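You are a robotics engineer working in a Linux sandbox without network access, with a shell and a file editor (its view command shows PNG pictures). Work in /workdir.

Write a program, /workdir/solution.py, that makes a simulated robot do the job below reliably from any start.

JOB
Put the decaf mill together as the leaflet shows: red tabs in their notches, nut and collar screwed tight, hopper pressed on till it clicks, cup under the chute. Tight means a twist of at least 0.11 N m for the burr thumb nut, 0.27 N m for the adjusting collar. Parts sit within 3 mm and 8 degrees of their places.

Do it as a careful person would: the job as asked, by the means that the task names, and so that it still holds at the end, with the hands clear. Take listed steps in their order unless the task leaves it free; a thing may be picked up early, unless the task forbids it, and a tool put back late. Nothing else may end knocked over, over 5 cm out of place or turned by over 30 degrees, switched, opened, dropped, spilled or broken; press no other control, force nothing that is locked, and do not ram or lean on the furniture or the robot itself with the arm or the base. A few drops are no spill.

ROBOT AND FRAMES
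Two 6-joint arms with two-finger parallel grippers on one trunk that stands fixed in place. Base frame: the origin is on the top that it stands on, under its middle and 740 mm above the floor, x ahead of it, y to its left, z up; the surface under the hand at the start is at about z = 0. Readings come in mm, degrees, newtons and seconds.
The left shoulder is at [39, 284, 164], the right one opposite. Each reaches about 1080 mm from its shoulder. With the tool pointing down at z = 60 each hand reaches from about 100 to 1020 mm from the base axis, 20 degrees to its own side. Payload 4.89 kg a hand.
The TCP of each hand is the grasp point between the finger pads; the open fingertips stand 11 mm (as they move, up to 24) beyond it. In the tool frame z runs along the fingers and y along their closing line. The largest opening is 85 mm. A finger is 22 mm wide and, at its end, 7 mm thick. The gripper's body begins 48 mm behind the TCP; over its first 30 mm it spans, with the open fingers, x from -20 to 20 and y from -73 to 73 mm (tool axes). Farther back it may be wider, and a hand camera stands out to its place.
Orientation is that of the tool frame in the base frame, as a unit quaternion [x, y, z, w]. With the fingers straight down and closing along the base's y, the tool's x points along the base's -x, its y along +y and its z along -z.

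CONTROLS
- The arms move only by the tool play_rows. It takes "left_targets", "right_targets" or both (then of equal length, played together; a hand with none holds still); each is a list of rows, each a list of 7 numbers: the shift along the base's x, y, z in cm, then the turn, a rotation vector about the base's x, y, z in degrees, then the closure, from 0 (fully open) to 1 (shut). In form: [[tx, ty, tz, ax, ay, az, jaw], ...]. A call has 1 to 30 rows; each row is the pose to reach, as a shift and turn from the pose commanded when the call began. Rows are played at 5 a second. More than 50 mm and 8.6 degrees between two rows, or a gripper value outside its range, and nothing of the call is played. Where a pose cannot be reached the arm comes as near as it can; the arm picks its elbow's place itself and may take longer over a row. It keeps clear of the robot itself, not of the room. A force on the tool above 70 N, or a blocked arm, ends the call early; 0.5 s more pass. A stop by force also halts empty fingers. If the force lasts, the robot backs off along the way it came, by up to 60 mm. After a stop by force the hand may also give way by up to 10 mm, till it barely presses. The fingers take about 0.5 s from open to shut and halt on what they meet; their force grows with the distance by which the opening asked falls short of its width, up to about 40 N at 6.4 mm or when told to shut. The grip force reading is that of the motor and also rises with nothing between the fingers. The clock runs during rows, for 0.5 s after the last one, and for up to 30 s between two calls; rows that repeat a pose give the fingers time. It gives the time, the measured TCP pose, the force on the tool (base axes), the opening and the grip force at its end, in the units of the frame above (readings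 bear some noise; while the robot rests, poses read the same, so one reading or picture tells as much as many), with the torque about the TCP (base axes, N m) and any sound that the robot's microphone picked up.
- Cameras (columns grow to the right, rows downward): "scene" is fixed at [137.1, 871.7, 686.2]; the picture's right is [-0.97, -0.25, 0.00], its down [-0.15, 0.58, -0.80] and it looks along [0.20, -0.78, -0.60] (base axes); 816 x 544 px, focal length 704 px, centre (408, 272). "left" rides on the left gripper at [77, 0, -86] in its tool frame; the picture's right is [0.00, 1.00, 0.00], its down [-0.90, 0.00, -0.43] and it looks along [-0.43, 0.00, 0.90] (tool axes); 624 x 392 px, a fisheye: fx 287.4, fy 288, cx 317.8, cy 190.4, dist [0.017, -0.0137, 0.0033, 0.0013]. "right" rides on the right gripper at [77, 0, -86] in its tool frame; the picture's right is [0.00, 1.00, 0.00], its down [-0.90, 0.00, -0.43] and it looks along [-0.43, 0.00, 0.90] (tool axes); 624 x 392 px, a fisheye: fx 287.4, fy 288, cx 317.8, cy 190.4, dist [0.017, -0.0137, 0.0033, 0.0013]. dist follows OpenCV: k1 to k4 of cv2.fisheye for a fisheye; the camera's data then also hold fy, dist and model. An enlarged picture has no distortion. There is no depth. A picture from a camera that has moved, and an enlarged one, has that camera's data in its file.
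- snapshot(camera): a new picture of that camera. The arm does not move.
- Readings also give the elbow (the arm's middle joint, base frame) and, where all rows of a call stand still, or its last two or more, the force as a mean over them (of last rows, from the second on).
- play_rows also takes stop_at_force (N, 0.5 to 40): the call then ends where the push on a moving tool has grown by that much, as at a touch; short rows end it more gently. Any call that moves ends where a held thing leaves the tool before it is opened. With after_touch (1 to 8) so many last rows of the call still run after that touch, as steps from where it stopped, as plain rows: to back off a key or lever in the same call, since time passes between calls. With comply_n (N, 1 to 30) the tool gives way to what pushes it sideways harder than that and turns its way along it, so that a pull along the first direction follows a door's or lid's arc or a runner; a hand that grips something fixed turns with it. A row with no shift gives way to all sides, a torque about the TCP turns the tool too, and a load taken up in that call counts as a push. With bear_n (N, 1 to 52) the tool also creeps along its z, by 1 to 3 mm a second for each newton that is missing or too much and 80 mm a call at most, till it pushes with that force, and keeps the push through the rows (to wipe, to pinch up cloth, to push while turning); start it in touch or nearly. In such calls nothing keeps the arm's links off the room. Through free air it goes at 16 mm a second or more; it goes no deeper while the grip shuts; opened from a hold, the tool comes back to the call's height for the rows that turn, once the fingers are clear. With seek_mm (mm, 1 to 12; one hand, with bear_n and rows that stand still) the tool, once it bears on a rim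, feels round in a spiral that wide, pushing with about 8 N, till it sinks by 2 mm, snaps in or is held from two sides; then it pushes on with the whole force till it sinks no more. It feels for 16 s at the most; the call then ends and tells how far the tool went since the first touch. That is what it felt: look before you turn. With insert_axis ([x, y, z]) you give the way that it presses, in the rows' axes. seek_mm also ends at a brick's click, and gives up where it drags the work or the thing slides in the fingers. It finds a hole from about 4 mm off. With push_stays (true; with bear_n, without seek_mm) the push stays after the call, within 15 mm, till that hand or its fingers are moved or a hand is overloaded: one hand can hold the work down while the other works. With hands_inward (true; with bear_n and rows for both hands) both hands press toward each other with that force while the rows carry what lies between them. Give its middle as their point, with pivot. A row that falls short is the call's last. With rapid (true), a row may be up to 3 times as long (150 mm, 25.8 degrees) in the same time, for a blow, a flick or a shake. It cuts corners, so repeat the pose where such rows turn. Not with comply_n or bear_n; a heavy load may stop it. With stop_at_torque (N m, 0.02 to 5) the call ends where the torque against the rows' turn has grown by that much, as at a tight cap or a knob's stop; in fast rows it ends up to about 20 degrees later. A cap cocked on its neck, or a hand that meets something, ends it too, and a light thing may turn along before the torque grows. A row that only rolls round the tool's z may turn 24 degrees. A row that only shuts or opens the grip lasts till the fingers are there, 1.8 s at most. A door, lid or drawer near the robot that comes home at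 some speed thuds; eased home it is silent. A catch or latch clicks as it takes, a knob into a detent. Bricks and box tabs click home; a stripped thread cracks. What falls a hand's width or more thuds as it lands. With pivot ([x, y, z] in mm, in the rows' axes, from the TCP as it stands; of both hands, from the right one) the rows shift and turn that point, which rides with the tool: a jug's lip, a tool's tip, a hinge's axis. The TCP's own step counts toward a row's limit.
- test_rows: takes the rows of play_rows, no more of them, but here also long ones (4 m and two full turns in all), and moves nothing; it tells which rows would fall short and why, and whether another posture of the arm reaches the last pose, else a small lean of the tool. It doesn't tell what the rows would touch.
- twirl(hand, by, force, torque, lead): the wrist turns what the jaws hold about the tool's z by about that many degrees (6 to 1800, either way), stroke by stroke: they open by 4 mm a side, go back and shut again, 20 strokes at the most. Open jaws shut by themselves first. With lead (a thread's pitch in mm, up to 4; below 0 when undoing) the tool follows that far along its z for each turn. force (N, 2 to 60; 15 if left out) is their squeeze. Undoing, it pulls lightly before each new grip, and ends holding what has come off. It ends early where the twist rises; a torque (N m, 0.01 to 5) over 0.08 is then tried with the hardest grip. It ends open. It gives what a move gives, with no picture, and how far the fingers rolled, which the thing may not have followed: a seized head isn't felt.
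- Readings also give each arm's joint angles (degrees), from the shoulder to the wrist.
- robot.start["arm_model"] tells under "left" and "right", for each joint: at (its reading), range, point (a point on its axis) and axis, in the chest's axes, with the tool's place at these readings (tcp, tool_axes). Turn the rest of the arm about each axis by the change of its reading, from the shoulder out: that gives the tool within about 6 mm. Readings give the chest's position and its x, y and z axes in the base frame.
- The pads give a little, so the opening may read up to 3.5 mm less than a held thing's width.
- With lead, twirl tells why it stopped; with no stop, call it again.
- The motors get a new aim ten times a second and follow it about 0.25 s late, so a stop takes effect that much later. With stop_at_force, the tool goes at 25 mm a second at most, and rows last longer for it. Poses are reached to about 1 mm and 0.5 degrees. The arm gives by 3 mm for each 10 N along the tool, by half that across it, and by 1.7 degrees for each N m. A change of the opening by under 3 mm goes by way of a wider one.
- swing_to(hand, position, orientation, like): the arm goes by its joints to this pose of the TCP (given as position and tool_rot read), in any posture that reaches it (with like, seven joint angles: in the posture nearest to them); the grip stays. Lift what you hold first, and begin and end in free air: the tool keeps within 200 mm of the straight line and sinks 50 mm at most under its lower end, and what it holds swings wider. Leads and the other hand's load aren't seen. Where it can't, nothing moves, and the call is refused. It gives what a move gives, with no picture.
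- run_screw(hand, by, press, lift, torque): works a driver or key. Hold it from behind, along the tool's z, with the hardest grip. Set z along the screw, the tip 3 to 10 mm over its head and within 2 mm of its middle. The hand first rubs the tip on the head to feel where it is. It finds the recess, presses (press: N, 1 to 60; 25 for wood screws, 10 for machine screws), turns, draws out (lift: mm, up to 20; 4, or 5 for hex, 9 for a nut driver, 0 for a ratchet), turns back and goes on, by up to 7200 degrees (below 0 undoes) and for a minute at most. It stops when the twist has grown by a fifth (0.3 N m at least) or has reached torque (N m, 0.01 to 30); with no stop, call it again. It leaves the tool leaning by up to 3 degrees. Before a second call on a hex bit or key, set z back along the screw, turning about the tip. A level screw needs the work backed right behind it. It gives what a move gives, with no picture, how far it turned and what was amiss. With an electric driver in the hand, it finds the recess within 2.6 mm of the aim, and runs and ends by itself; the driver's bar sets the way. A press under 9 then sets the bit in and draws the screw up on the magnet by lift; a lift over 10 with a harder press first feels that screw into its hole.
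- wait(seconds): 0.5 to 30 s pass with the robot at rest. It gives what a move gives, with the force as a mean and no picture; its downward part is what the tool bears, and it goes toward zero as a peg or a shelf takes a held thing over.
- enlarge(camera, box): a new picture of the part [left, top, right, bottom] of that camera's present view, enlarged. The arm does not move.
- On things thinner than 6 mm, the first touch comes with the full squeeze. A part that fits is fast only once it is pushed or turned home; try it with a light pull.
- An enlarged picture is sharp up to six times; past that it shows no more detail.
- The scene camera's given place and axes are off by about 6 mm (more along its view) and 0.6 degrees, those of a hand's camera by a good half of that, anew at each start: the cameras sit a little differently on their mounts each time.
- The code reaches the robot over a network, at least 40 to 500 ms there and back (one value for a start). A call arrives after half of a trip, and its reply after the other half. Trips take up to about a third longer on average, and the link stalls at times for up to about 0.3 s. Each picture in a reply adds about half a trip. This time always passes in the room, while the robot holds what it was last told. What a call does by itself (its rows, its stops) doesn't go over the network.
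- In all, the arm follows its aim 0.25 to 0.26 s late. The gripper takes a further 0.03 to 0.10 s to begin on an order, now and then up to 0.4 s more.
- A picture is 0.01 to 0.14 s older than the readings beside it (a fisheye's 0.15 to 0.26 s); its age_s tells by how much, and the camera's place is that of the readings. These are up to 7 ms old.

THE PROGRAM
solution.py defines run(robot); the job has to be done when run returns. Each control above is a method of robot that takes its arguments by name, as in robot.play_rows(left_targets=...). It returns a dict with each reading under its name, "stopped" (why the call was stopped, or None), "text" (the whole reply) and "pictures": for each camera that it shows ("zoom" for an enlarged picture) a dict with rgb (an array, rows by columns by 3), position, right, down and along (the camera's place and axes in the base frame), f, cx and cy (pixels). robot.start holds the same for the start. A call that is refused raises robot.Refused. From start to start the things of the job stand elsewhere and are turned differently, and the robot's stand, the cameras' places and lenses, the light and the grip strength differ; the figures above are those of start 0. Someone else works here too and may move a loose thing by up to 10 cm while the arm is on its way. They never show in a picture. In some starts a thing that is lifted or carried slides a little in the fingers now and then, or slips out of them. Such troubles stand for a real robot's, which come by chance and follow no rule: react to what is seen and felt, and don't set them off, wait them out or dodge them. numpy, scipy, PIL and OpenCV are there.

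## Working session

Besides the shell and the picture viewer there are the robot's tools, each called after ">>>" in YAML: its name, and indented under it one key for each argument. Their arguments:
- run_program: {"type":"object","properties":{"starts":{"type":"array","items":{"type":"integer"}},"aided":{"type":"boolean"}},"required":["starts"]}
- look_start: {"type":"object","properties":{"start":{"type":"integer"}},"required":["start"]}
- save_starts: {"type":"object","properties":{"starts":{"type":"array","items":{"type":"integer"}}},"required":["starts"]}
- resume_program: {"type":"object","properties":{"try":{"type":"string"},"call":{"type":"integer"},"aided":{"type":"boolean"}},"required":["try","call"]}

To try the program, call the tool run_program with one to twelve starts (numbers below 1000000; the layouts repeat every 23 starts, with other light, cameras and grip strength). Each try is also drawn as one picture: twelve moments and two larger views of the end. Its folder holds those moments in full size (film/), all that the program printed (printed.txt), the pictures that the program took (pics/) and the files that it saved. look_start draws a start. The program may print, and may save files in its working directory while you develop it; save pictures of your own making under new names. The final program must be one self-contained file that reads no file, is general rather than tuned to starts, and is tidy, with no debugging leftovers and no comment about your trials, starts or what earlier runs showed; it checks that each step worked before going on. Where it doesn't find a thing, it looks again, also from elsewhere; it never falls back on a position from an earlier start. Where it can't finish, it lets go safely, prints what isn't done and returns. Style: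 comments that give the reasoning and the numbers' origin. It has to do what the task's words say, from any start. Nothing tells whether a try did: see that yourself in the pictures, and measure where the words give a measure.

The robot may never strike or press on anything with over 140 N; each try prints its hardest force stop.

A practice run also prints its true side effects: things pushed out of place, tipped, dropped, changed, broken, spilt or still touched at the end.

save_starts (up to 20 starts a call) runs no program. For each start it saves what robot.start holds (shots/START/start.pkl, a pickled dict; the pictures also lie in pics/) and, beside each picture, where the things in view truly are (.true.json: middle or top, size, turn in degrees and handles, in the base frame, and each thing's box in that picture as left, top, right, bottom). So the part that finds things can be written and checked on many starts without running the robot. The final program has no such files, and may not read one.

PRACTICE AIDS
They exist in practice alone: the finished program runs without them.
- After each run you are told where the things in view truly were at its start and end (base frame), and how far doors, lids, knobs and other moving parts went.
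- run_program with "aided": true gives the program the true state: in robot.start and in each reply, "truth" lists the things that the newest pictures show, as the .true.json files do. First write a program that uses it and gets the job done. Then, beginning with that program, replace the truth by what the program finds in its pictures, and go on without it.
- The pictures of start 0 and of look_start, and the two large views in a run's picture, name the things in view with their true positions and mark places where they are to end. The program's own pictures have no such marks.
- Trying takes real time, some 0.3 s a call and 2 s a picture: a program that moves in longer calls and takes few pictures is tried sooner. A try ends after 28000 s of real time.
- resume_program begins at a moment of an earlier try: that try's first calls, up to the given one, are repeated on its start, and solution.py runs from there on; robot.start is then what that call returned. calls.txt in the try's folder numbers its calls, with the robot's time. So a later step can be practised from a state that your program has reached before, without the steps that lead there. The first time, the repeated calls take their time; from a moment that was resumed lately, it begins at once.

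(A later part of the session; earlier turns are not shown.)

```bash
cd /workdir; cat src/3_vision.py src/3b_search.py
```

```text
# ---------------------------------------------------------------------------------------------
# Seeing: the edges of a shape are laid over enlarged pictures and moved till they match.
# ---------------------------------------------------------------------------------------------

def camera_pose(data):
    axes = np.column_stack([data["right"], data["down"], data["along"]])
    return Pose(data["position"], Rotation.from_matrix(axes).as_matrix())


class Picture:
    """An enlarged picture of a hand camera: a plain pinhole view."""

    def __init__(self, data, hand, mounts, tool, gap):
        self.hand, self.mounts, self.tool, self.gap = hand, mounts, tool, gap
        self.stated = camera_pose(data)
        self.f = data["f"]
        self.centre = np.array([data["cx"], data["cy"]]) - 0.5  # array indices count pixel middles
        self.rgb = np.asarray(data["rgb"])[..., :3]
        self.size = np.array(self.rgb.shape[1::-1])
        self.open = np.ones(self.rgb.shape[:2], np.uint8)  # 0 where known things block the view
        self._slopes, self.fields = (None, None), {}

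    def blank(self, points):
        """Leave out of searches the part of the picture that these points span."""
        pixels, depth = self.project(points)
        if np.any(depth > 20):
            cv2.fillConvexPoly(self.open, cv2.convexHull(np.clip(pixels[depth > 20], -9000, 9000).astype(np.int32)), 0)
            self.fields = {}

    @property
    def eye(self):
        return self.stated @ self.mounts[self.hand]

    def project(self, points):
        """Pixels and depths of points of the base frame."""
        q = self.eye.inverse()(points)
        depth = np.maximum(q[..., 2], 1.0)
        return self.centre + self.f * q[..., :2] / depth[..., None], depth

    def shows(self, points, margin=4):
        pixels, depth = self.project(points)
        inside = (depth > 30) & np.all((pixels > margin) & (pixels < self.size - margin), axis=-1)
        local = self.tool.inverse()
        return inside & ~hidden_by(finger_boxes(self.gap), local(points), local(self.eye.p))

    def colours(self, points):
        return sample(self.rgb, self.project(points)[0]).astype(float)

    def slopes(self, sigma):
        """Gradients (x and y of each colour), scaled so that a clean edge reads as its step.

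        They are of the logarithm, so that edges count alike on black and on white parts and in
        any light; the 25 added keeps the grain of the darkest pixels from counting."""
        soft = cv2.GaussianBlur(np.log(self.rgb.astype(np.float32) + 25), (0, 0), sigma)
        return [cv2.Sobel(soft, -1, 1 - k, k, scale=np.hypot(sigma, 1.0) * np.sqrt(2 * np.pi) / 8) for k in (0, 1)]

    def contrast(self, pixels, normals, blur):
        """How strong an edge runs square to `normals` at `pixels`; slanting ones count less."""
        sigma = 2 ** (round(2 * np.log2(max(blur, 1.0))) / 2)
        if self._slopes[0] != sigma:  # they are large: keep one set, as integers
            self._slopes = sigma, [(4096 * slope).astype(np.int16) for slope in self.slopes(sigma)]
        gx, gy = (sample(slope, pixels) / np.float32(4096) for slope in self._slopes[1])
        nx, ny = (normals[..., k, None].astype(np.float32) for k in (0, 1))
        across = np.sqrt(np.mean((gx * nx + gy * ny) ** 2, axis=-1))
        along = np.sqrt(np.mean((gy * nx - gx * ny) ** 2, axis=-1))
        return np.maximum(across - 0.7 * along, 0)


def sample(image, pixels):
    flat = np.asarray(pixels, np.float32).reshape(-1, 2)
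    rows = np.resize(flat, (-(-len(flat) // 512) or 1, 512, 2))  # remap wants a 2-D map
    values = cv2.remap(image, rows, None, cv2.INTER_LINEAR, borderMode=cv2.BORDER_REPLICATE)
    return values.reshape(-1, *image.shape[2:])[:len(flat)].reshape(np.shape(pixels)[:-1] + image.shape[2:])


def hidden_by(boxes, points, eye):
    """Which points have one of the boxes (low corner, high corner) between them and the eye."""
    hidden = np.zeros(np.shape(points)[:-1], bool)
    rays = eye - points
    rays = np.where(np.abs(rays) < 1e-6, 1e-6, rays)
    for low, high in boxes:
        a, b = (low - points) / rays, (high - points) / rays
        enter, leave = np.minimum(a, b).max(axis=-1), np.maximum(a, b).min(axis=-1)
        hidden |= (leave > np.maximum(enter, 0)) & (enter < 1)
    return hidden


def visible_edges(picture, shape, pose, covers=()):
    """The shape's edge points that the picture shows: places, pixel normals, edge numbers."""
    eye = picture.eye.p
    points, tangents, numbers = shape.edges(pose.inverse()(eye))
    points, tangents = pose(points), tangents @ pose.R.T
    keep = picture.shows(points)
    for cover, place in covers:
        keep &= ~cover.hides(place.inverse()(points), place.inverse()(eye))
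    points, tangents = points[keep], tangents[keep]
    along = unit(picture.project(points + 0.1 * tangents)[0] - picture.project(points)[0])
    return points, along[:, ::-1] * [1, -1], numbers[keep]


FAINT = 0.06  # an edge of this contrast (6 % in brightness) counts half


class Match:
    """For each visible edge point of a shape, the three best picture edges within `reach` mm."""

    def __init__(self, picture, shape, pose, reach, covers=()):
        self.picture, self.sure = picture, False
        points, self.normals, self.numbers = visible_edges(picture, shape, pose, covers)
        self.local = pose.inverse()(points)
        self.pixels, depth = picture.project(points)
        self.grain = float(np.mean(depth)) / picture.f if len(depth) else 1.0  # mm a pixel
        span = max(reach / self.grain, 2.5)
        steps = np.linspace(-span, span, 21)
        across = self.normals[:, None]
        strength = np.zeros((0, len(steps)))
        if len(points):
            strength = picture.contrast(self.pixels[:, None] + steps[:, None] * across, across, span / 7)
        before, here, after = strength[:, :-2], strength[:, 1:-1], strength[:, 2:]
        peaks = np.where((here > before) & (here >= after), here, 0)
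        between = 0.5 * (after - before) / np.maximum(2 * here - before - after, 1e-6)
        places = steps[1:-1] + np.clip(between, -1, 1) * (steps[1] - steps[0])
        best = np.argsort(-peaks, axis=1)[:, :3]
        peaks = np.take_along_axis(peaks, best, 1)
        self.offsets = np.take_along_axis(places, best, 1)
        self.trust = peaks ** 2 / (peaks ** 2 + FAINT ** 2) * np.sqrt(peaks / (peaks[:, :1] + 1e-6))

    def misfit(self, pose, slack):
        """Each point's way (mm) to its likeliest edge, the weight of that, and how it moves."""
        points = pose(self.local)
        pixels, depth = self.picture.project(points)
        moved = np.sum((pixels - self.pixels) * self.normals, axis=1)
        gaps = (self.offsets - moved[:, None]) * self.grain
        width = np.inf if self.sure else max(slack, 0.8 * self.grain)
        weights = self.trust * np.exp(-0.5 * (gaps / width) ** 2)
        rows, best = np.arange(len(gaps)), weights.argmax(axis=1)
        outward = np.sum((pixels - self.picture.centre) * self.normals, axis=1) / self.picture.f
        slope = np.column_stack([self.normals, -outward]) @ self.picture.eye.R.T
        slope *= (self.grain * self.picture.f / depth)[:, None]
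        return gaps[rows, best], weights[rows, best], points, slope

    def settled(self, pose):
        """Keep only the edges that `pose` matches, and hold to them however the pose changes."""
        gaps, weights, points, _ = self.misfit(pose, 0.2)
        self.pixels, self.sure = self.picture.project(points)[0], True
        self.offsets, self.trust = gaps[:, None] / self.grain, weights[:, None]
        return self


class Fit:
    """A fitted pose, and the share of the shape's edges that the pictures bear out."""

    def __init__(self, shape, pose, matches):
        self.pose, self.matches = pose, matches
        shares = np.concatenate([m.misfit(pose, 0.25)[1] for m in matches])
        self.support = float(shares.sum() / (len(shares) + 5))
        self.merit = float(np.sum(shares - 1.15 * shape.clear))  # to rank poses by: missing edges cost


def improve(matches, pose, prior, spread, slack, with_mount=False):
    """One Gauss-Newton step. `spread` is how far the pose may be off `prior` beforehand: mm along
    its own x, y, z, then degrees about them. With `with_mount` the camera's mount is fitted too;
    the task says that it is off by some 3 mm, more along the view, and 0.35 degrees."""
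    mounts, hand = matches[0].picture.mounts, matches[0].picture.hand
    stiffness = 1 / np.array([*spread, 2.5, 2.5, 6, 0.35, 0.35, 0.35], float) ** 2
    off = [(pose.p - prior.p) @ pose.R, turn_of(prior.R.T @ pose.R), mounts[hand].p, turn_of(mounts[hand].R)]
    normal, pull = np.diag(stiffness), -stiffness * np.concatenate(off)
    for match in matches:
        gaps, weights, points, slope = match.misfit(pose, slack)
        rows = np.hstack([sign * way @ frame.R for frame, sign in ((pose, 1), (match.picture.eye, -with_mount))
                          for way in (slope, np.radians(np.cross(points - frame.p, slope)))])
        # Neighbouring points err alike: a picture is worth about 60 independent ones.
        weights = weights * min(1, 60 / max(len(gaps), 1)) / max(slack, match.grain) ** 2
        normal += rows.T @ (rows * weights[:, None])
        pull += rows.T @ (gaps * weights)
    step = np.linalg.solve(normal, pull)
    if with_mount:
        mounts[hand] = mounts[hand] @ Pose(step[6:9], turn(step[9:]))
    return pose @ Pose(step[:3], turn(step[3:6]))


def fit(pictures, shape, pose, spread, reaches=(2.4, 1.2, 0.6), covers=(), prior=None):
    """Robust least squares from `pose`, searching ever nearer to the edges."""
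    prior = prior or pose
    for reach in reaches:
        matches = [Match(p, shape, pose, reach, covers) for p in pictures]
        for slack in reach * np.array([0.6, 0.5, 0.4, 0.3, 0.3]):
            pose = improve(matches, pose, prior, spread, slack)
    return Fit(shape, pose, matches)


NO_EDGE = np.array([128, 128, 0], np.float32)  # fields are kept as bytes: 127 times the value, plus this


def edge_field(picture, blur):
    """Edge directions as doubled-angle vectors of length 0 to 1, spread over `blur` pixels, and
    a third layer that is 0 where the view is blocked. Clutter cancels out in such a field."""
    level = int(round(2 * np.log2(max(blur, 1.5))))
    if 0 not in picture.fields:
        gx, gy = picture.slopes(1.4)
        strength = np.mean(gx * gx + gy * gy, axis=-1, keepdims=True) + FAINT ** 2
        sharp = np.dstack([np.mean(gx * gx - gy * gy, axis=-1), np.mean(2 * gx * gy, axis=-1)]) / strength
        picture.fields[0] = sharp.astype(np.float16)
    if level not in picture.fields:
        sigma, open_ = 2 ** (level / 2), picture.open[..., None].astype(np.float32)
        field = cv2.GaussianBlur(picture.fields[0] * open_, (0, 0), sigma) * np.float32(np.hypot(1, sigma / 1.5))
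        field /= np.sqrt(0.5 + np.sum(field ** 2, axis=-1, keepdims=True))
        picture.fields[level] = np.round(127 * np.dstack([field * open_, open_]) + NO_EDGE).astype(np.uint8)
    return picture.fields[level]


def scan(pictures, shape, R, places, slack):
    """How well (-1 to 1) the pictures bear out the shape, turned by R, at each of many places."""
    total, seen = np.zeros((2, len(places)))
    tiles = (places[:, :2] - places[:, :2].min(axis=0)) // 170 @ [1, 100]
    for picture in pictures:
        eye = picture.eye
        pixels, depths = picture.project(places + R[:, 2] * shape.height / 2)
        spare = 0.7 * shape.span * picture.f / depths[:, None]
        in_view = np.all((pixels > -spare) & (pixels < picture.size + spare), axis=1) & (depths > 60)
        for tile in np.unique(tiles[in_view]):  # within a tile the shape looks much the same
            here = np.flatnonzero(in_view & (tiles == tile))
            pose = eye.inverse() @ Pose(places[here].mean(axis=0), R)  # in the camera's frame
            points, tangents, _ = shape.edges(pose.inverse().p, 72)
            if len(points) < 8:
                continue
            points, tangents = pose(points), tangents @ pose.R.T
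            tx, ty = unit(tangents[:, :2] * points[:, 2:] - points[:, :2] * tangents[:, 2:]).T
            shifts = (eye.inverse()(places[here]) - pose.p).astype(np.float32)
            x, y, z = (shifts[:, k, None] + points[:, k].astype(np.float32) for k in range(3))
            scale, centre = np.float32(picture.f) / np.maximum(z, 30), picture.centre.astype(np.float32)
            field = edge_field(picture, slack * picture.f / np.median(depths[in_view]))
            read = cv2.remap(field, x * scale + centre[0], y * scale + centre[1], cv2.INTER_LINEAR,
                             borderValue=NO_EDGE.tolist())
            weights = np.zeros((len(points), 3, 2), np.float32)
            weights[:, 0, 0], weights[:, 1, 0], weights[:, 2, 1] = ty * ty - tx * tx, -2 * tx * ty, 1
            sums = read.reshape(len(here), -1).astype(np.float32) @ weights.reshape(-1, 2) - NO_EDGE @ weights.sum(axis=0)
            sums /= 127 * len(points)
            total[here] += sums[:, 0]
            seen[here] += sums[:, 1]
    return total / (seen + 0.4)  # what is hardly in view cannot score high


def grid(middle, reach, step):
    """Places on a level grid, up to `reach` (one number, or one for x and one for y) from the middle."""
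    xs, ys = (step * np.arange(-(r // step), r // step + 1) for r in np.broadcast_to(reach, 2))
    return np.array([(x, y, 0) for x in xs for y in ys], float) + middle


def directions(tilts, apart):
    """Unit vectors at these angles from the vertical, some `apart` degrees from each other."""
    return [axis for tilt in np.radians(tilts)
            for axis in circle(np.sin(tilt), np.cos(tilt), max(round(360 * np.sin(tilt) / apart), 1))]


def spun(yaws):
    return [Pose(R=turn(yaw * Z)) for yaw in yaws]


def best_places(pictures, shape, stances, places, slack, count=1, apart=20, bonus=None):
    """Scores and poses of the best matches of a shape, put in each stance (a pose) at each place.

    They are `apart` in mm, a right angle between the axes counting as 40 mm; `bonus` adds to a score."""
    scores, poses = [], []
    for stance in stances:
        edges = scan(pictures, shape, stance.R, places + stance.p, slack)
        top = np.argsort(-edges)[:len(places) // 30 + 5]
        scores.append(edges[top] + (bonus(stance.R, places[top] + stance.p) if bonus else 0))
        poses += [(stance, place) for place in places[top]]
    scores, found = np.concatenate(scores), []
    marks = np.array([(*place[:2], *(28 * stance.axis)) for stance, place in poses])
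    while len(found) < count and scores.max() > -1:
        k = scores.argmax()
        found.append((float(scores[k]), poses[k][0].shifted(poses[k][1])))
        scores[np.linalg.norm(marks - marks[k], axis=1) < apart] = -1
    return found


def pin_down(pictures, shape, pose, covers):
    """From a match that is some 2 mm and 7 degrees off to a close fit."""
    middle = pose(Z * shape.height / 2)
    stances = [pose.turned(pose.R @ swing(Z, axis) @ pose.R.T, middle) for axis in directions((0, 3.5, 7), 3.6)]
    cube = np.vstack([grid(z * Z, 2.1, 1) for z in (-1.5, 0, 1.5)])
    return fit(pictures, shape, best_places(pictures, shape, stances, cube, 0.65)[0][1], [2, 2, 2, 5, 5, 0.01],
               covers=covers)


def tone(rgb):
    """Lightness and warmth (red against blue), as logarithms: a camera's cast only shifts them."""
    logs = np.log(np.asarray(rgb, np.float32) + 25)
    return np.stack([logs.mean(axis=-1), logs[..., 0] - logs[..., 2]], axis=-1)
```

```bash
cd /workdir; cat src/4_kinematics.py src/5_rig.py
```

```text
# ---------------------------------------------------------------------------------------------
# The arms' geometry. The robot keeps clear of itself but not of the room, so paths are checked
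# here. Lengths are those of robot.start["arm_model"]; the right arm mirrors the left one.
# Joints: base, shoulder, elbow, three of the wrist.
# ---------------------------------------------------------------------------------------------

BASE = np.array([60.0, 420.0, 164.0])
UPPER_ARM, FOREARM, WRIST, HAND = 425.0, 392.0, 100.0, 242.0
UPPER_ARM_SIDE, FOREARM_SIDE, WRIST_SIDE = 138.0, 7.0, 134.0  # offsets from the base axis
MIRROR = {"left": np.array([1.0, 1, 1]), "right": np.array([1.0, -1, 1])}
# The joints' ranges less 5 degrees; the middle wrist joint also keeps off its singular 0.
LOWEST = np.array([-165.0, -90, 12, -61, 18, -170])
HIGHEST = np.array([165.0, 107, 159, 268, 162, 170])


def links(joints):
    """For rows of joint angles of a left arm: its sideways axis, joint centres and tool frames."""
    q = np.radians(np.atleast_2d(joints)).T[:, :, None]
    ahead = np.cos(q[0]) * X - np.sin(q[0]) * Y
    side = np.sin(q[0]) * X + np.cos(q[0]) * Y

    def leaning(a):
        return np.sin(a) * ahead + np.cos(a) * Z

    elbow = BASE + UPPER_ARM * leaning(q[1])
    wrist = elbow + FOREARM * leaning(q[1] + q[2])
    pitch = q[1] + q[2] - q[3] + np.pi / 2
    neck = leaning(pitch)
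    palm = wrist - WRIST_SIDE * side + WRIST * neck
    z = np.sin(q[4]) * leaning(pitch + np.pi / 2) - np.cos(q[4]) * side
    x = -np.cos(q[5]) * neck + np.sin(q[5]) * np.cross(z, neck)
    return side, elbow, wrist, palm, palm + HAND * z, np.stack([x, np.cross(z, x), z], axis=-1)


def tool_at(hand, joints):
    place, axes = (part[0] for part in links(joints)[-2:])
    flip = MIRROR[hand]
    return Pose(place * flip, flip[:, None] * axes * flip)


def joints_for(hand, tool):
    """Joint angles for a tool pose, in the posture that the arms start in; None if out of reach."""
    flip = MIRROR[hand]
    x, _, z = (flip[:, None] * tool.R * flip).T
    palm = tool.p * flip - HAND * z - BASE
    out = np.hypot(palm[0], palm[1])
    if out < WRIST_SIDE + 5:
        return None
    pan = np.arctan2(palm[1], palm[0]) + np.arcsin(WRIST_SIDE / out)
    ahead, side = np.array([np.cos(pan), np.sin(pan), 0]), np.array([-np.sin(pan), np.cos(pan), 0])
    neck = unit(np.cross(z, side))
    r, h = (palm - WRIST * neck) @ ahead, (palm - WRIST * neck) @ Z
    cosine = (r * r + h * h - UPPER_ARM ** 2 - FOREARM ** 2) / (2 * UPPER_ARM * FOREARM)
    if abs(cosine) > 1:
        return None
    bend = np.arccos(cosine)
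    lean = np.arctan2(r, h) - np.arctan2(FOREARM * np.sin(bend), UPPER_ARM + FOREARM * cosine)
    pitch = np.arctan2(neck @ ahead, neck @ Z)
    q = np.degrees([-pan, lean, bend, lean + bend - pitch + np.pi / 2, np.arccos(np.clip(-z @ side, -1, 1)),
                    np.arctan2(x @ np.cross(z, neck), -x @ neck)])
    q[0], q[3] = wrap(q[0]), wrap(q[3] - 104) + 104
    return q if np.all((q >= LOWEST) & (q <= HIGHEST)) else None


def hand_balls(gap):
    """Balls (x, y, z, radius) in the tool frame that fill the gripper and its camera."""
    tip, inner = tip_reach(gap), gap / 2
    balls = [(0, 0, -140, 41), (0, 0, -112, 40), (78, 0, -92, 23), (50, 0, -108, 14), (-36, 0, -100, 22),
             (0, 0, -68, 21)]
    for s in (-1, 1):
        balls += [(x, s * (inner + 3.5), tip - z, 3.6) for x in (-7.5, 0, 7.5) for z in (3.5, 10, 18)]
        balls += [(x, s * (inner + 7), tip - z, 7.2) for x in (-4, 4) for z in (13, 24, 34)]
        balls += [(x, s * (inner + 8), tip - 46, 11) for x in (-9, 9)]
        balls += [(0, s * (inner + 19), tip - 50, 13), (0, s * (47 + gap / 8), tip - 72, 15),
                  (0, s * (52 + gap / 12), -84, 15), (0, s * 22, -72, 22)]
    return np.array(balls, float)


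def part_balls(name, pose):
    """Two rings of balls that fill a part."""
    shape = PARTS[name].shape
    size = min(shape.radius, shape.height / 2, 12)
    centres = np.vstack([circle(shape.radius - size, z, 10) for z in (size, shape.height - size)])
    return np.column_stack([pose(centres), np.full(len(centres), 1.3 * size)])


def arm_balls(hand, joints, carried):
    """Balls that fill the arm: centres (rows of joints, balls, 3), radii, and each one's link.

    Links: 0 shoulder, 1 upper arm, 2 elbow and forearm, 3 wrist, 4 what the tool frame carries."""
    side, elbow, wrist, palm, tcp, axes = links(joints)
    base, z = BASE + 0 * side, axes[:, :, 2]
    neck = wrist - WRIST_SIDE * side
    rods = ((0, base - 120 * Z, base + 10 * Z, 64, 4),
            (0, base - 40 * side, base - 150 * side, 63, 4),
            (1, base - UPPER_ARM_SIDE * side, elbow - UPPER_ARM_SIDE * side, 56, 10),
            (2, elbow - 150 * side, elbow - 10 * side, 63, 4),
            (2, elbow - FOREARM_SIDE * side, wrist - FOREARM_SIDE * side, 45, 10),
            (3, wrist + 12 * side, neck, 44, 4),
            (3, neck - 0.2 * (palm - neck), palm, 44, 4),
            (3, palm - 20 * z, palm + 70 * z, 43, 3))
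    centres = [a[:, None] + (b - a)[:, None] * np.linspace(0, 1, n)[:, None] for _, a, b, _, n in rods]
    centres.append(tcp[:, None] + np.einsum("nij,bj->nbi", axes, carried[:, :3] * MIRROR[hand]))
    radii = np.concatenate([[r] * n for *_, r, n in rods] + [carried[:, 3]])
    link = np.concatenate([[k] * n for k, *_, n in rods] + [[4] * len(carried)])
    return np.concatenate(centres, axis=1) * MIRROR[hand], radii, link


class Block:
    """An obstacle: a box between two corners, or with `round` the cylinder that fits in it."""

    def __init__(self, pose, low, high, round=False):
        self.local = (pose @ Pose(np.add(low, high) / 2)).inverse()
        self.half, self.round = np.subtract(high, low) / 2, round

    def distance(self, points):
        q = np.abs(self.local(points))
        if self.round:
            q = np.stack([np.hypot(q[..., 0], q[..., 1]), q[..., 2]], axis=-1)
        q = q - self.half[-q.shape[-1]:]
        return np.linalg.norm(np.maximum(q, 0), axis=-1) + np.minimum(q.max(axis=-1), 0)


# The camera mast on the trunk: foot, bracket, leaning pole and head.
MAST = [Block(Pose(), (-52, -52, 0), (52, 52, 95), round=True),
        Block(Pose(), (-105, -29, 85), (70, 29, 116)),
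        Block(Pose((5, 0, 110), turn(-12.5 * Y)), (-22, -22, 0), (22, 22, 720), round=True),
        Block(Pose(), (-200, -70, 780), (-60, 70, 950))]
FEET = [Block(Pose((60, side * 420, 0)), (-76, -76, 0), (76, 76, 40), round=True) for side in (-1, 1)]


class Rig:
    """The robot's controls, in poses of the base frame, with paths kept clear of the room."""

    ROOMY = 14  # mm kept from everything on the way; long moves end up to 3 mm off
    SHY = 18  # and so much more from the big links, or the robot's own guard stops the arm short

    def __init__(self, robot):
        self.robot, self.now = robot, robot.start
        self.jaw = {hand: float(np.clip(1 - self.gap(hand) / 85, 0, 1)) for hand in HANDS}
        self.held = dict.fromkeys(HANDS)  # a part's name and its pose in the tool frame
        self.room = {}  # name: list of Blocks
        self.floor = 0.0  # the wrist and hand stay above this height
        self.mounts = {hand: Pose() for hand in HANDS}  # true camera, seen from the stated one
        self.lens = {hand: robot.start["pictures"][hand] for hand in HANDS}
        self.camera = {hand: self.tool(hand).inverse() @ camera_pose(self.lens[hand]) for hand in HANDS}
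        self.random = np.random.default_rng(0)
        self.at_rest = True
        self.latched = False  # by ear: the hopper snaps as its catch takes, and pops as it lets go

    # --- readings

    def tool(self, hand):
        return Pose(self.now[hand + "_position"], Rotation.from_quat(self.now[hand + "_tool_rot"]).as_matrix())

    def joints(self, hand):
        return np.delete(np.array(self.now[hand + "_joint angles"], float), 2)  # the third is a dummy

    def gap(self, hand):
        return float(self.now[hand + "_finger_gap"])

    def force(self, hand):
        return np.array(self.now[hand + "_force"], float)

    def call(self, control, **arguments):
        """Work a control; gives the reason for a stop, or None."""
        try:
            self.now = getattr(self.robot, control)(**arguments)
        except self.robot.Refused as refusal:
            raise Trouble(f"{control} was refused: {refusal}") from refusal
        self.at_rest = control == "wait"
        for sound in re.findall("snap|pop", str(self.now.get("heard"))):
            self.latched = sound == "snap"
        if "left the tool" in (self.now["stopped"] or ""):
            raise Trouble("it slipped out of the fingers")
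        return self.now["stopped"]

    # --- pictures

    def aiming(self, hand, point, R, distance, up=0.0, right=0.0):
        """The tool pose that has `point` on the camera's axis, or so many degrees off it."""
        return Pose(point - R @ self.camera[hand](distance * (turn(up * X + right * Y) @ Z)), R)

    def rest(self):
        """A picture is 0.2 s older than its readings, and after a move the arm still settles."""
        if not self.at_rest:
            self.call("wait", seconds=0.5)

    def enlarge(self, hand, box):
        self.rest()
        box = np.clip(np.round(box), 0, [624, 392, 624, 392]).astype(int).tolist()
        data = self.robot.enlarge(camera=hand, box=box)["pictures"]["zoom"]
        # The camera's place and the TCP's are read with biases of their own, up to a millimetre
        # apart, so all goes by the TCP's. The camera's axes, though, come with more digits.
        tool = Pose(self.tool(hand).p, camera_pose(data).R @ self.camera[hand].R.T)
        return Picture({**data, "position": tool(self.camera[hand].p)}, hand, self.mounts, tool, self.gap(hand))

    def photo(self, hand, point, radius):
        """An enlarged picture of the ball of this radius round a point."""
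        q = (self.tool(hand) @ self.camera[hand] @ self.mounts[hand]).inverse()(point)
        lens = self.lens[hand]
        off_axis = np.arctan2(np.hypot(q[0], q[1]), q[2])  # the fisheye is equidistant to 1 %
        middle = np.array([lens["cx"], lens["cy"]]) + lens["f"] * off_axis * unit(q[:2])
        half = np.clip(lens["f"] * np.arctan(radius / norm(q)), 48, 150)  # 48: no more detail below
        middle = np.clip(middle, half, np.array([624, 392]) - half)
        return self.enlarge(hand, np.concatenate([middle - half, middle + half]))

    # --- moves

    def rows(self, hand, start, poses):
        return {hand + "_targets": [[*((pose.p - start.p) / 10).tolist(), *turn_of(pose.R @ start.R.T).tolist(), self.jaw[hand]]
                                    for pose in poses]}

    def allows(self, hand, poses):
        """Whether the robot's own guard would let the tool through these poses."""
        return "every row is in reach" in self.robot.test_rows(**self.rows(hand, self.tool(hand), poses))["text"]

    def play(self, hand, poses, **options):
        """Run through tool poses; gives the reason for a stop, or None."""
        poses = [self.tool(hand), *poses]
        for first in range(1, len(poses), 30):
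            if self.call("play_rows", **self.rows(hand, poses[first - 1], poses[first:first + 30]), **options):
                break
        return self.now["stopped"]

    def line(self, hand, goal, step=20.0, degrees=6.0, **options):
        """Go straight to a pose, `step` mm or `degrees` a row (rows are 0.2 s)."""
        start = self.tool(hand)
        count = int(np.ceil(max(norm(goal.p - start.p) / step, norm(turn_of(goal.R @ start.R.T)) / degrees, 1)))
        return self.play(hand, [start.toward(goal, k / count) for k in range(1, count + 1)], **options)

    def glide(self, hand, goal, step=20.0, **options):
        """A line through what should be free air."""
        stopped = self.line(hand, goal, step, **options)
        if stopped or norm(self.tool(hand).p - goal.p) > 6:
            raise Trouble(f"the {hand} hand was held up on its way ({stopped or 'out of reach'})")

    def settle(self, hand, goal):
        """Each move ends up to a millimetre off, so correct by the readings, ever more gently."""
        for attempt in range(5):
            tool = self.tool(hand)
            off = (goal.p - tool.p) @ goal.R
            if norm(off * [1, 1, 0.5]) < 0.55 + 0.15 * attempt and norm(turn_of(goal.R @ tool.R.T)) < 0.6:
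                return
            self.glide(hand, tool.toward(goal, 0.5 if attempt else 0.9), step=4)

    def grip(self, hand, opening):
        self.jaw[hand] = float(np.clip(1 - opening / 85, 0, 1))
        self.play(hand, [self.tool(hand)])

    def bear(self, hand, force, poses, **options):
        """Bear straight down through these poses, and then take the load off again."""
        self.play(hand, poses, bear_n=force, insert_axis=[0, 0, -1], **options)
        # The arm has given way: by 3 mm for 10 N along the tool, and by half that across it.
        tool = self.tool(hand)
        self.play(hand, [tool.shifted(tool.R @ (self.force(hand) @ tool.R * [0.15, 0.15, 0.3]))])

    def open_wide(self, hand):
        if self.gap(hand) < 80 and not self.held[hand]:
            self.rise(hand)
            self.grip(hand, 85)

    # --- paths

    def fence(self, ahead):
        """Keep the arms short of a wall ahead, and on the right within 250 mm of the arm's base."""
        self.room["walls"] = [Block(Pose(), (ahead, -3000, -100), (3000, 3000, 3000)),
                              Block(Pose(), (-3000, -3000, -100), (3000, -670, 3000))]

    def carried(self, hand):
        """Balls, in the tool frame, that fill the hand and what it holds."""
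        balls = hand_balls(self.gap(hand))
        return np.vstack([balls, part_balls(*self.held[hand])]) if self.held[hand] else balls

    def clearance(self, hand, joints, carried=None, ignore=(), partner=True, floor=None):
        """For rows of joint angles, the least distance (mm) to the room, the robot and itself."""
        carried = self.carried(hand) if carried is None else carried
        centres, radii, link = arm_balls(hand, joints, carried)
        least = self._apart(centres, radii, link >= 3, centres, radii + self.SHY, link <= 1)
        least = np.minimum(least, self._apart(centres, radii, link == 4, centres, radii, link == 2))
        balls, size, of = arm_balls(other(hand), self.joints(other(hand)), self.carried(other(hand)))
        counted = (of >= 0) if partner else np.arange(len(of)) < 4  # its first four cannot make way
        least = np.minimum(least, self._apart(centres, radii + self.SHY / 2 * (link <= 2), link >= 0,
                                              balls, size + self.SHY * (of <= 2), counted))
        floor = self.floor if floor is None else floor
        floors = np.where(radii > 8, max(floor, BOARD_BOX[1][2]), floor)  # only the fingertips go lower than a board
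        least = np.minimum(least, (centres[:, :, 2] - radii - floors)[:, link > 1].min(axis=1))
        moving, size = centres[:, link > 0], radii[link > 0]
        for block in MAST + FEET + [b for name, blocks in self.room.items() if name not in ignore for b in blocks]:
            least = np.minimum(least, (block.distance(moving) - size).min(axis=1))
        # Rows can only steer the arm while its wrist is well ahead of the base's axis.
        side, _, _, palm = links(joints)[:4]
        return np.minimum(least, np.sum((palm - BASE) * np.cross(side, Z), axis=1) - 70)

    @staticmethod
    def _apart(a, size_a, of_a, b, size_b, of_b):
        a, b = a[:, of_a], b[:, of_b]
        squares = (a * a).sum(-1)[:, :, None] + (b * b).sum(-1)[:, None] - 2 * a @ b.transpose(0, 2, 1)
        return (np.sqrt(np.maximum(squares, 0)) - size_a[of_a][:, None] - size_b[of_b]).min(axis=(1, 2))

    def rate(self, hand, tools, **conditions):
        """The clearance of each tool pose; far below zero for those out of reach."""
        found = [joints_for(hand, tool) for tool in tools]
        reached = [k for k, q in enumerate(found) if q is not None]
        least = np.full(len(tools), -999.0)
        for first in range(0, len(reached), 200):
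            batch = reached[first:first + 200]
            least[batch] = self.clearance(hand, np.array([found[k] for k in batch]), **conditions)
        return least

    def effort(self, hand, tools):
        """How far the joints have to turn, in all, to each of these reachable poses."""
        return np.abs([joints_for(hand, tool) for tool in tools] - self.joints(hand)) @ [1, 1, 1, 0.5, 0.5, 0.4]

    def find_path(self, hand, goal):
        """Joint waypoints to `goal`: direct, else over the top, else by two growing trees."""
        start = self.joints(hand)
        near_ends = np.minimum(self.clearance(hand, np.array([start, goal])), self.ROOMY) - 1

        def free(a, b):
            way = np.linspace(a, b, int(np.abs(b - a) @ [1, 1, 0.8, 0.4, 0.4, 0.15] / 1.2) + 2)
            # Near an end that is itself tight, ask for no more room than that end has.
            needed = [room + 0.7 * np.abs(way - end)[:, :5].max(axis=1) for room, end in zip(near_ends, (start, goal))]
            return bool(np.all(self.clearance(hand, way) >= np.minimum(np.minimum(*needed), self.ROOMY - 1)))

        def raised(joints, height):
            tool = tool_at(hand, joints)
            high = joints_for(hand, tool.shifted(Z * max(height - tool.p[2], 0)))
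            return joints if high is None else high

        def shortened(path):
            short = [path[0]]
            while len(path) > 1:
                path = path[next(k for k in range(len(path) - 1, 0, -1) if k == 1 or free(path[0], path[k])):]
                short.append(path[0])
            return short

        for height in (0, 150, 240, 330, 420):
            path = [start, raised(start, height), raised(goal, height), goal]
            if all(free(a, b) for a, b in zip(path, path[1:])):
                return shortened(path)
        trees = [[[start]], [[goal]]]  # each entry is a whole path from its root
        low = np.maximum(np.minimum(start, goal) - [50, 50, 50, 70, 25, 40], LOWEST)
        high = np.minimum(np.maximum(start, goal) + [50, 30, 30, 50, 25, 40], HIGHEST)
        for k in range(700):
            target = self.random.uniform(low, high)
            branch = min(trees[k % 2], key=lambda path: norm(path[-1] - target))
            target = branch[-1] + (target - branch[-1]) * min(1, self.random.uniform(10, 60) / norm(target - branch[-1]))
            if free(branch[-1], target):
                trees[k % 2].append(branch + [target])
                facing = min(trees[1 - k % 2], key=lambda path: norm(path[-1] - target))
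                if free(facing[-1], target):
                    path = branch + [target] + facing[::-1]
                    return shortened(path[::-1] if k % 2 else path)
        raise NoWay(f"no clear path for the {hand} arm")

    def follow(self, hand, path, speed):
        """Play joint waypoints as rows of at most `speed` mm, easing in and out of each leg."""
        poses, true_start = [], self.tool(hand)
        for a, b in zip(path, path[1:]):
            fine = [tool_at(hand, q) for q in np.linspace(a, b, 25)]
            effort = np.cumsum([0] + [max(norm(v.p - u.p) / speed, norm(turn_of(v.R @ u.R.T)) / 7.5,
                                          np.abs(b - a)[:4].max() / 24 / 7.0, 1e-6) for u, v in zip(fine, fine[1:])])
            count = int(np.ceil(effort[-1])) + 1
            strides = np.array([0.5] + [1] * (count - 2) + [0.5])
            shares = np.interp(np.cumsum(strides) / strides.sum() * effort[-1], effort, np.linspace(0, 1, 25))
            poses += [tool_at(hand, a + share * (b - a)) for share in shares]
        slip = true_start.p - tool_at(hand, path[0]).p  # the joints read to 0.1 degree only
        stopped = self.play(hand, [pose.shifted(slip) for pose in poses])
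        if stopped or norm(self.tool(hand).p - poses[-1].p) > 12:
            raise Trouble(f"the {hand} arm did not get where it was sent ({stopped})")

    def make_way(self, hand, tools):
        """Park the other arm, by the smallest move, where it leaves these tool poses free."""
        idle = other(hand)
        wanted = [q for q in (joints_for(hand, tool) for tool in tools) if q is not None]
        centres, radii, _ = arm_balls(hand, np.array(wanted), self.carried(hand))
        centres, radii = centres.reshape(1, -1, 3), np.tile(radii, len(wanted))

        def room_left(joints):
            balls, size, link = arm_balls(idle, joints, self.carried(idle))
            return self._apart(balls, size, link >= 0, centres, radii, radii > 0)

        present = self.joints(idle)
        enough = min(65, 0.9 * min(np.hypot(*(centres[0] - BASE * MIRROR[idle])[:, :2].T) - radii - 64))
        if room_left(present)[0] >= enough:
            return
        # Postures with the tool pointing down: an easy one, a drawn-in one and two upright ones.
        parks = np.array([(pan, lean, bend, lean + bend, 90, np.clip(present[5], -90, 90))
                          for pan in range(-150, 151, 15) for lean, bend in ((-15, 95), (-35, 105), (-25, 60), (-5, 25))],
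                         float)
        parks = parks[self.clearance(idle, parks) > 30]
        left = np.array([room_left(park)[0] for park in parks])
        cost = np.abs(parks - present) @ [1, 0.5, 0.5, 0, 0, 0] + 20 * np.maximum(enough - left, 0)
        for park in parks[np.argsort(cost)[:3]]:
            try:
                return self.follow(idle, self.find_path(idle, park), 42)
            except NoWay:
                continue
        raise NoWay(f"the {idle} arm cannot get out of the way")

    def lifted(self, hand, tool):
        """The pose straight above, at which all that the hand carries is at travelling height."""
        balls = self.carried(hand)
        return tool.shifted(Z * max(self.floor + self.ROOMY + 1 - np.min(tool(balls[:, :3])[:, 2] - balls[:, 3]), 0))

    def rise(self, hand):
        above = self.lifted(hand, self.tool(hand))
        if above.p[2] > self.tool(hand).p[2] + 4:
            self.glide(hand, above)

    def withdraw(self, hand):
        """Draw the arm in, high up on its own side."""
        self.rise(hand)
        self.follow(hand, self.find_path(hand, np.array([0.0, -25, 100, 75, 90, 0])), 30)

    def travel(self, hand, goal, then=()):
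        """Go to a tool pose by a clear path; `then` are poses that are to be free afterwards.

        Below travelling height the hand goes only straight up, or feels its way straight down."""
        above = self.lifted(hand, goal)
        joints = joints_for(hand, above)
        if joints is None:
            raise Trouble(f"a pose is out of the {hand} arm's reach")
        self.rise(hand)
        for crowded in (False, True):
            try:
                self.make_way(hand, [above, goal, *then])
                path = self.find_path(hand, joints)
                break
            except NoWay:
                if crowded:
                    raise
                self.withdraw(hand)  # with the arms close together, each may block the other
        self.follow(hand, path, 30 if self.held[hand] else 42)
        if above.p[2] > goal.p[2] + 1:
            self.glide(hand, goal, stop_at_force=6)
```

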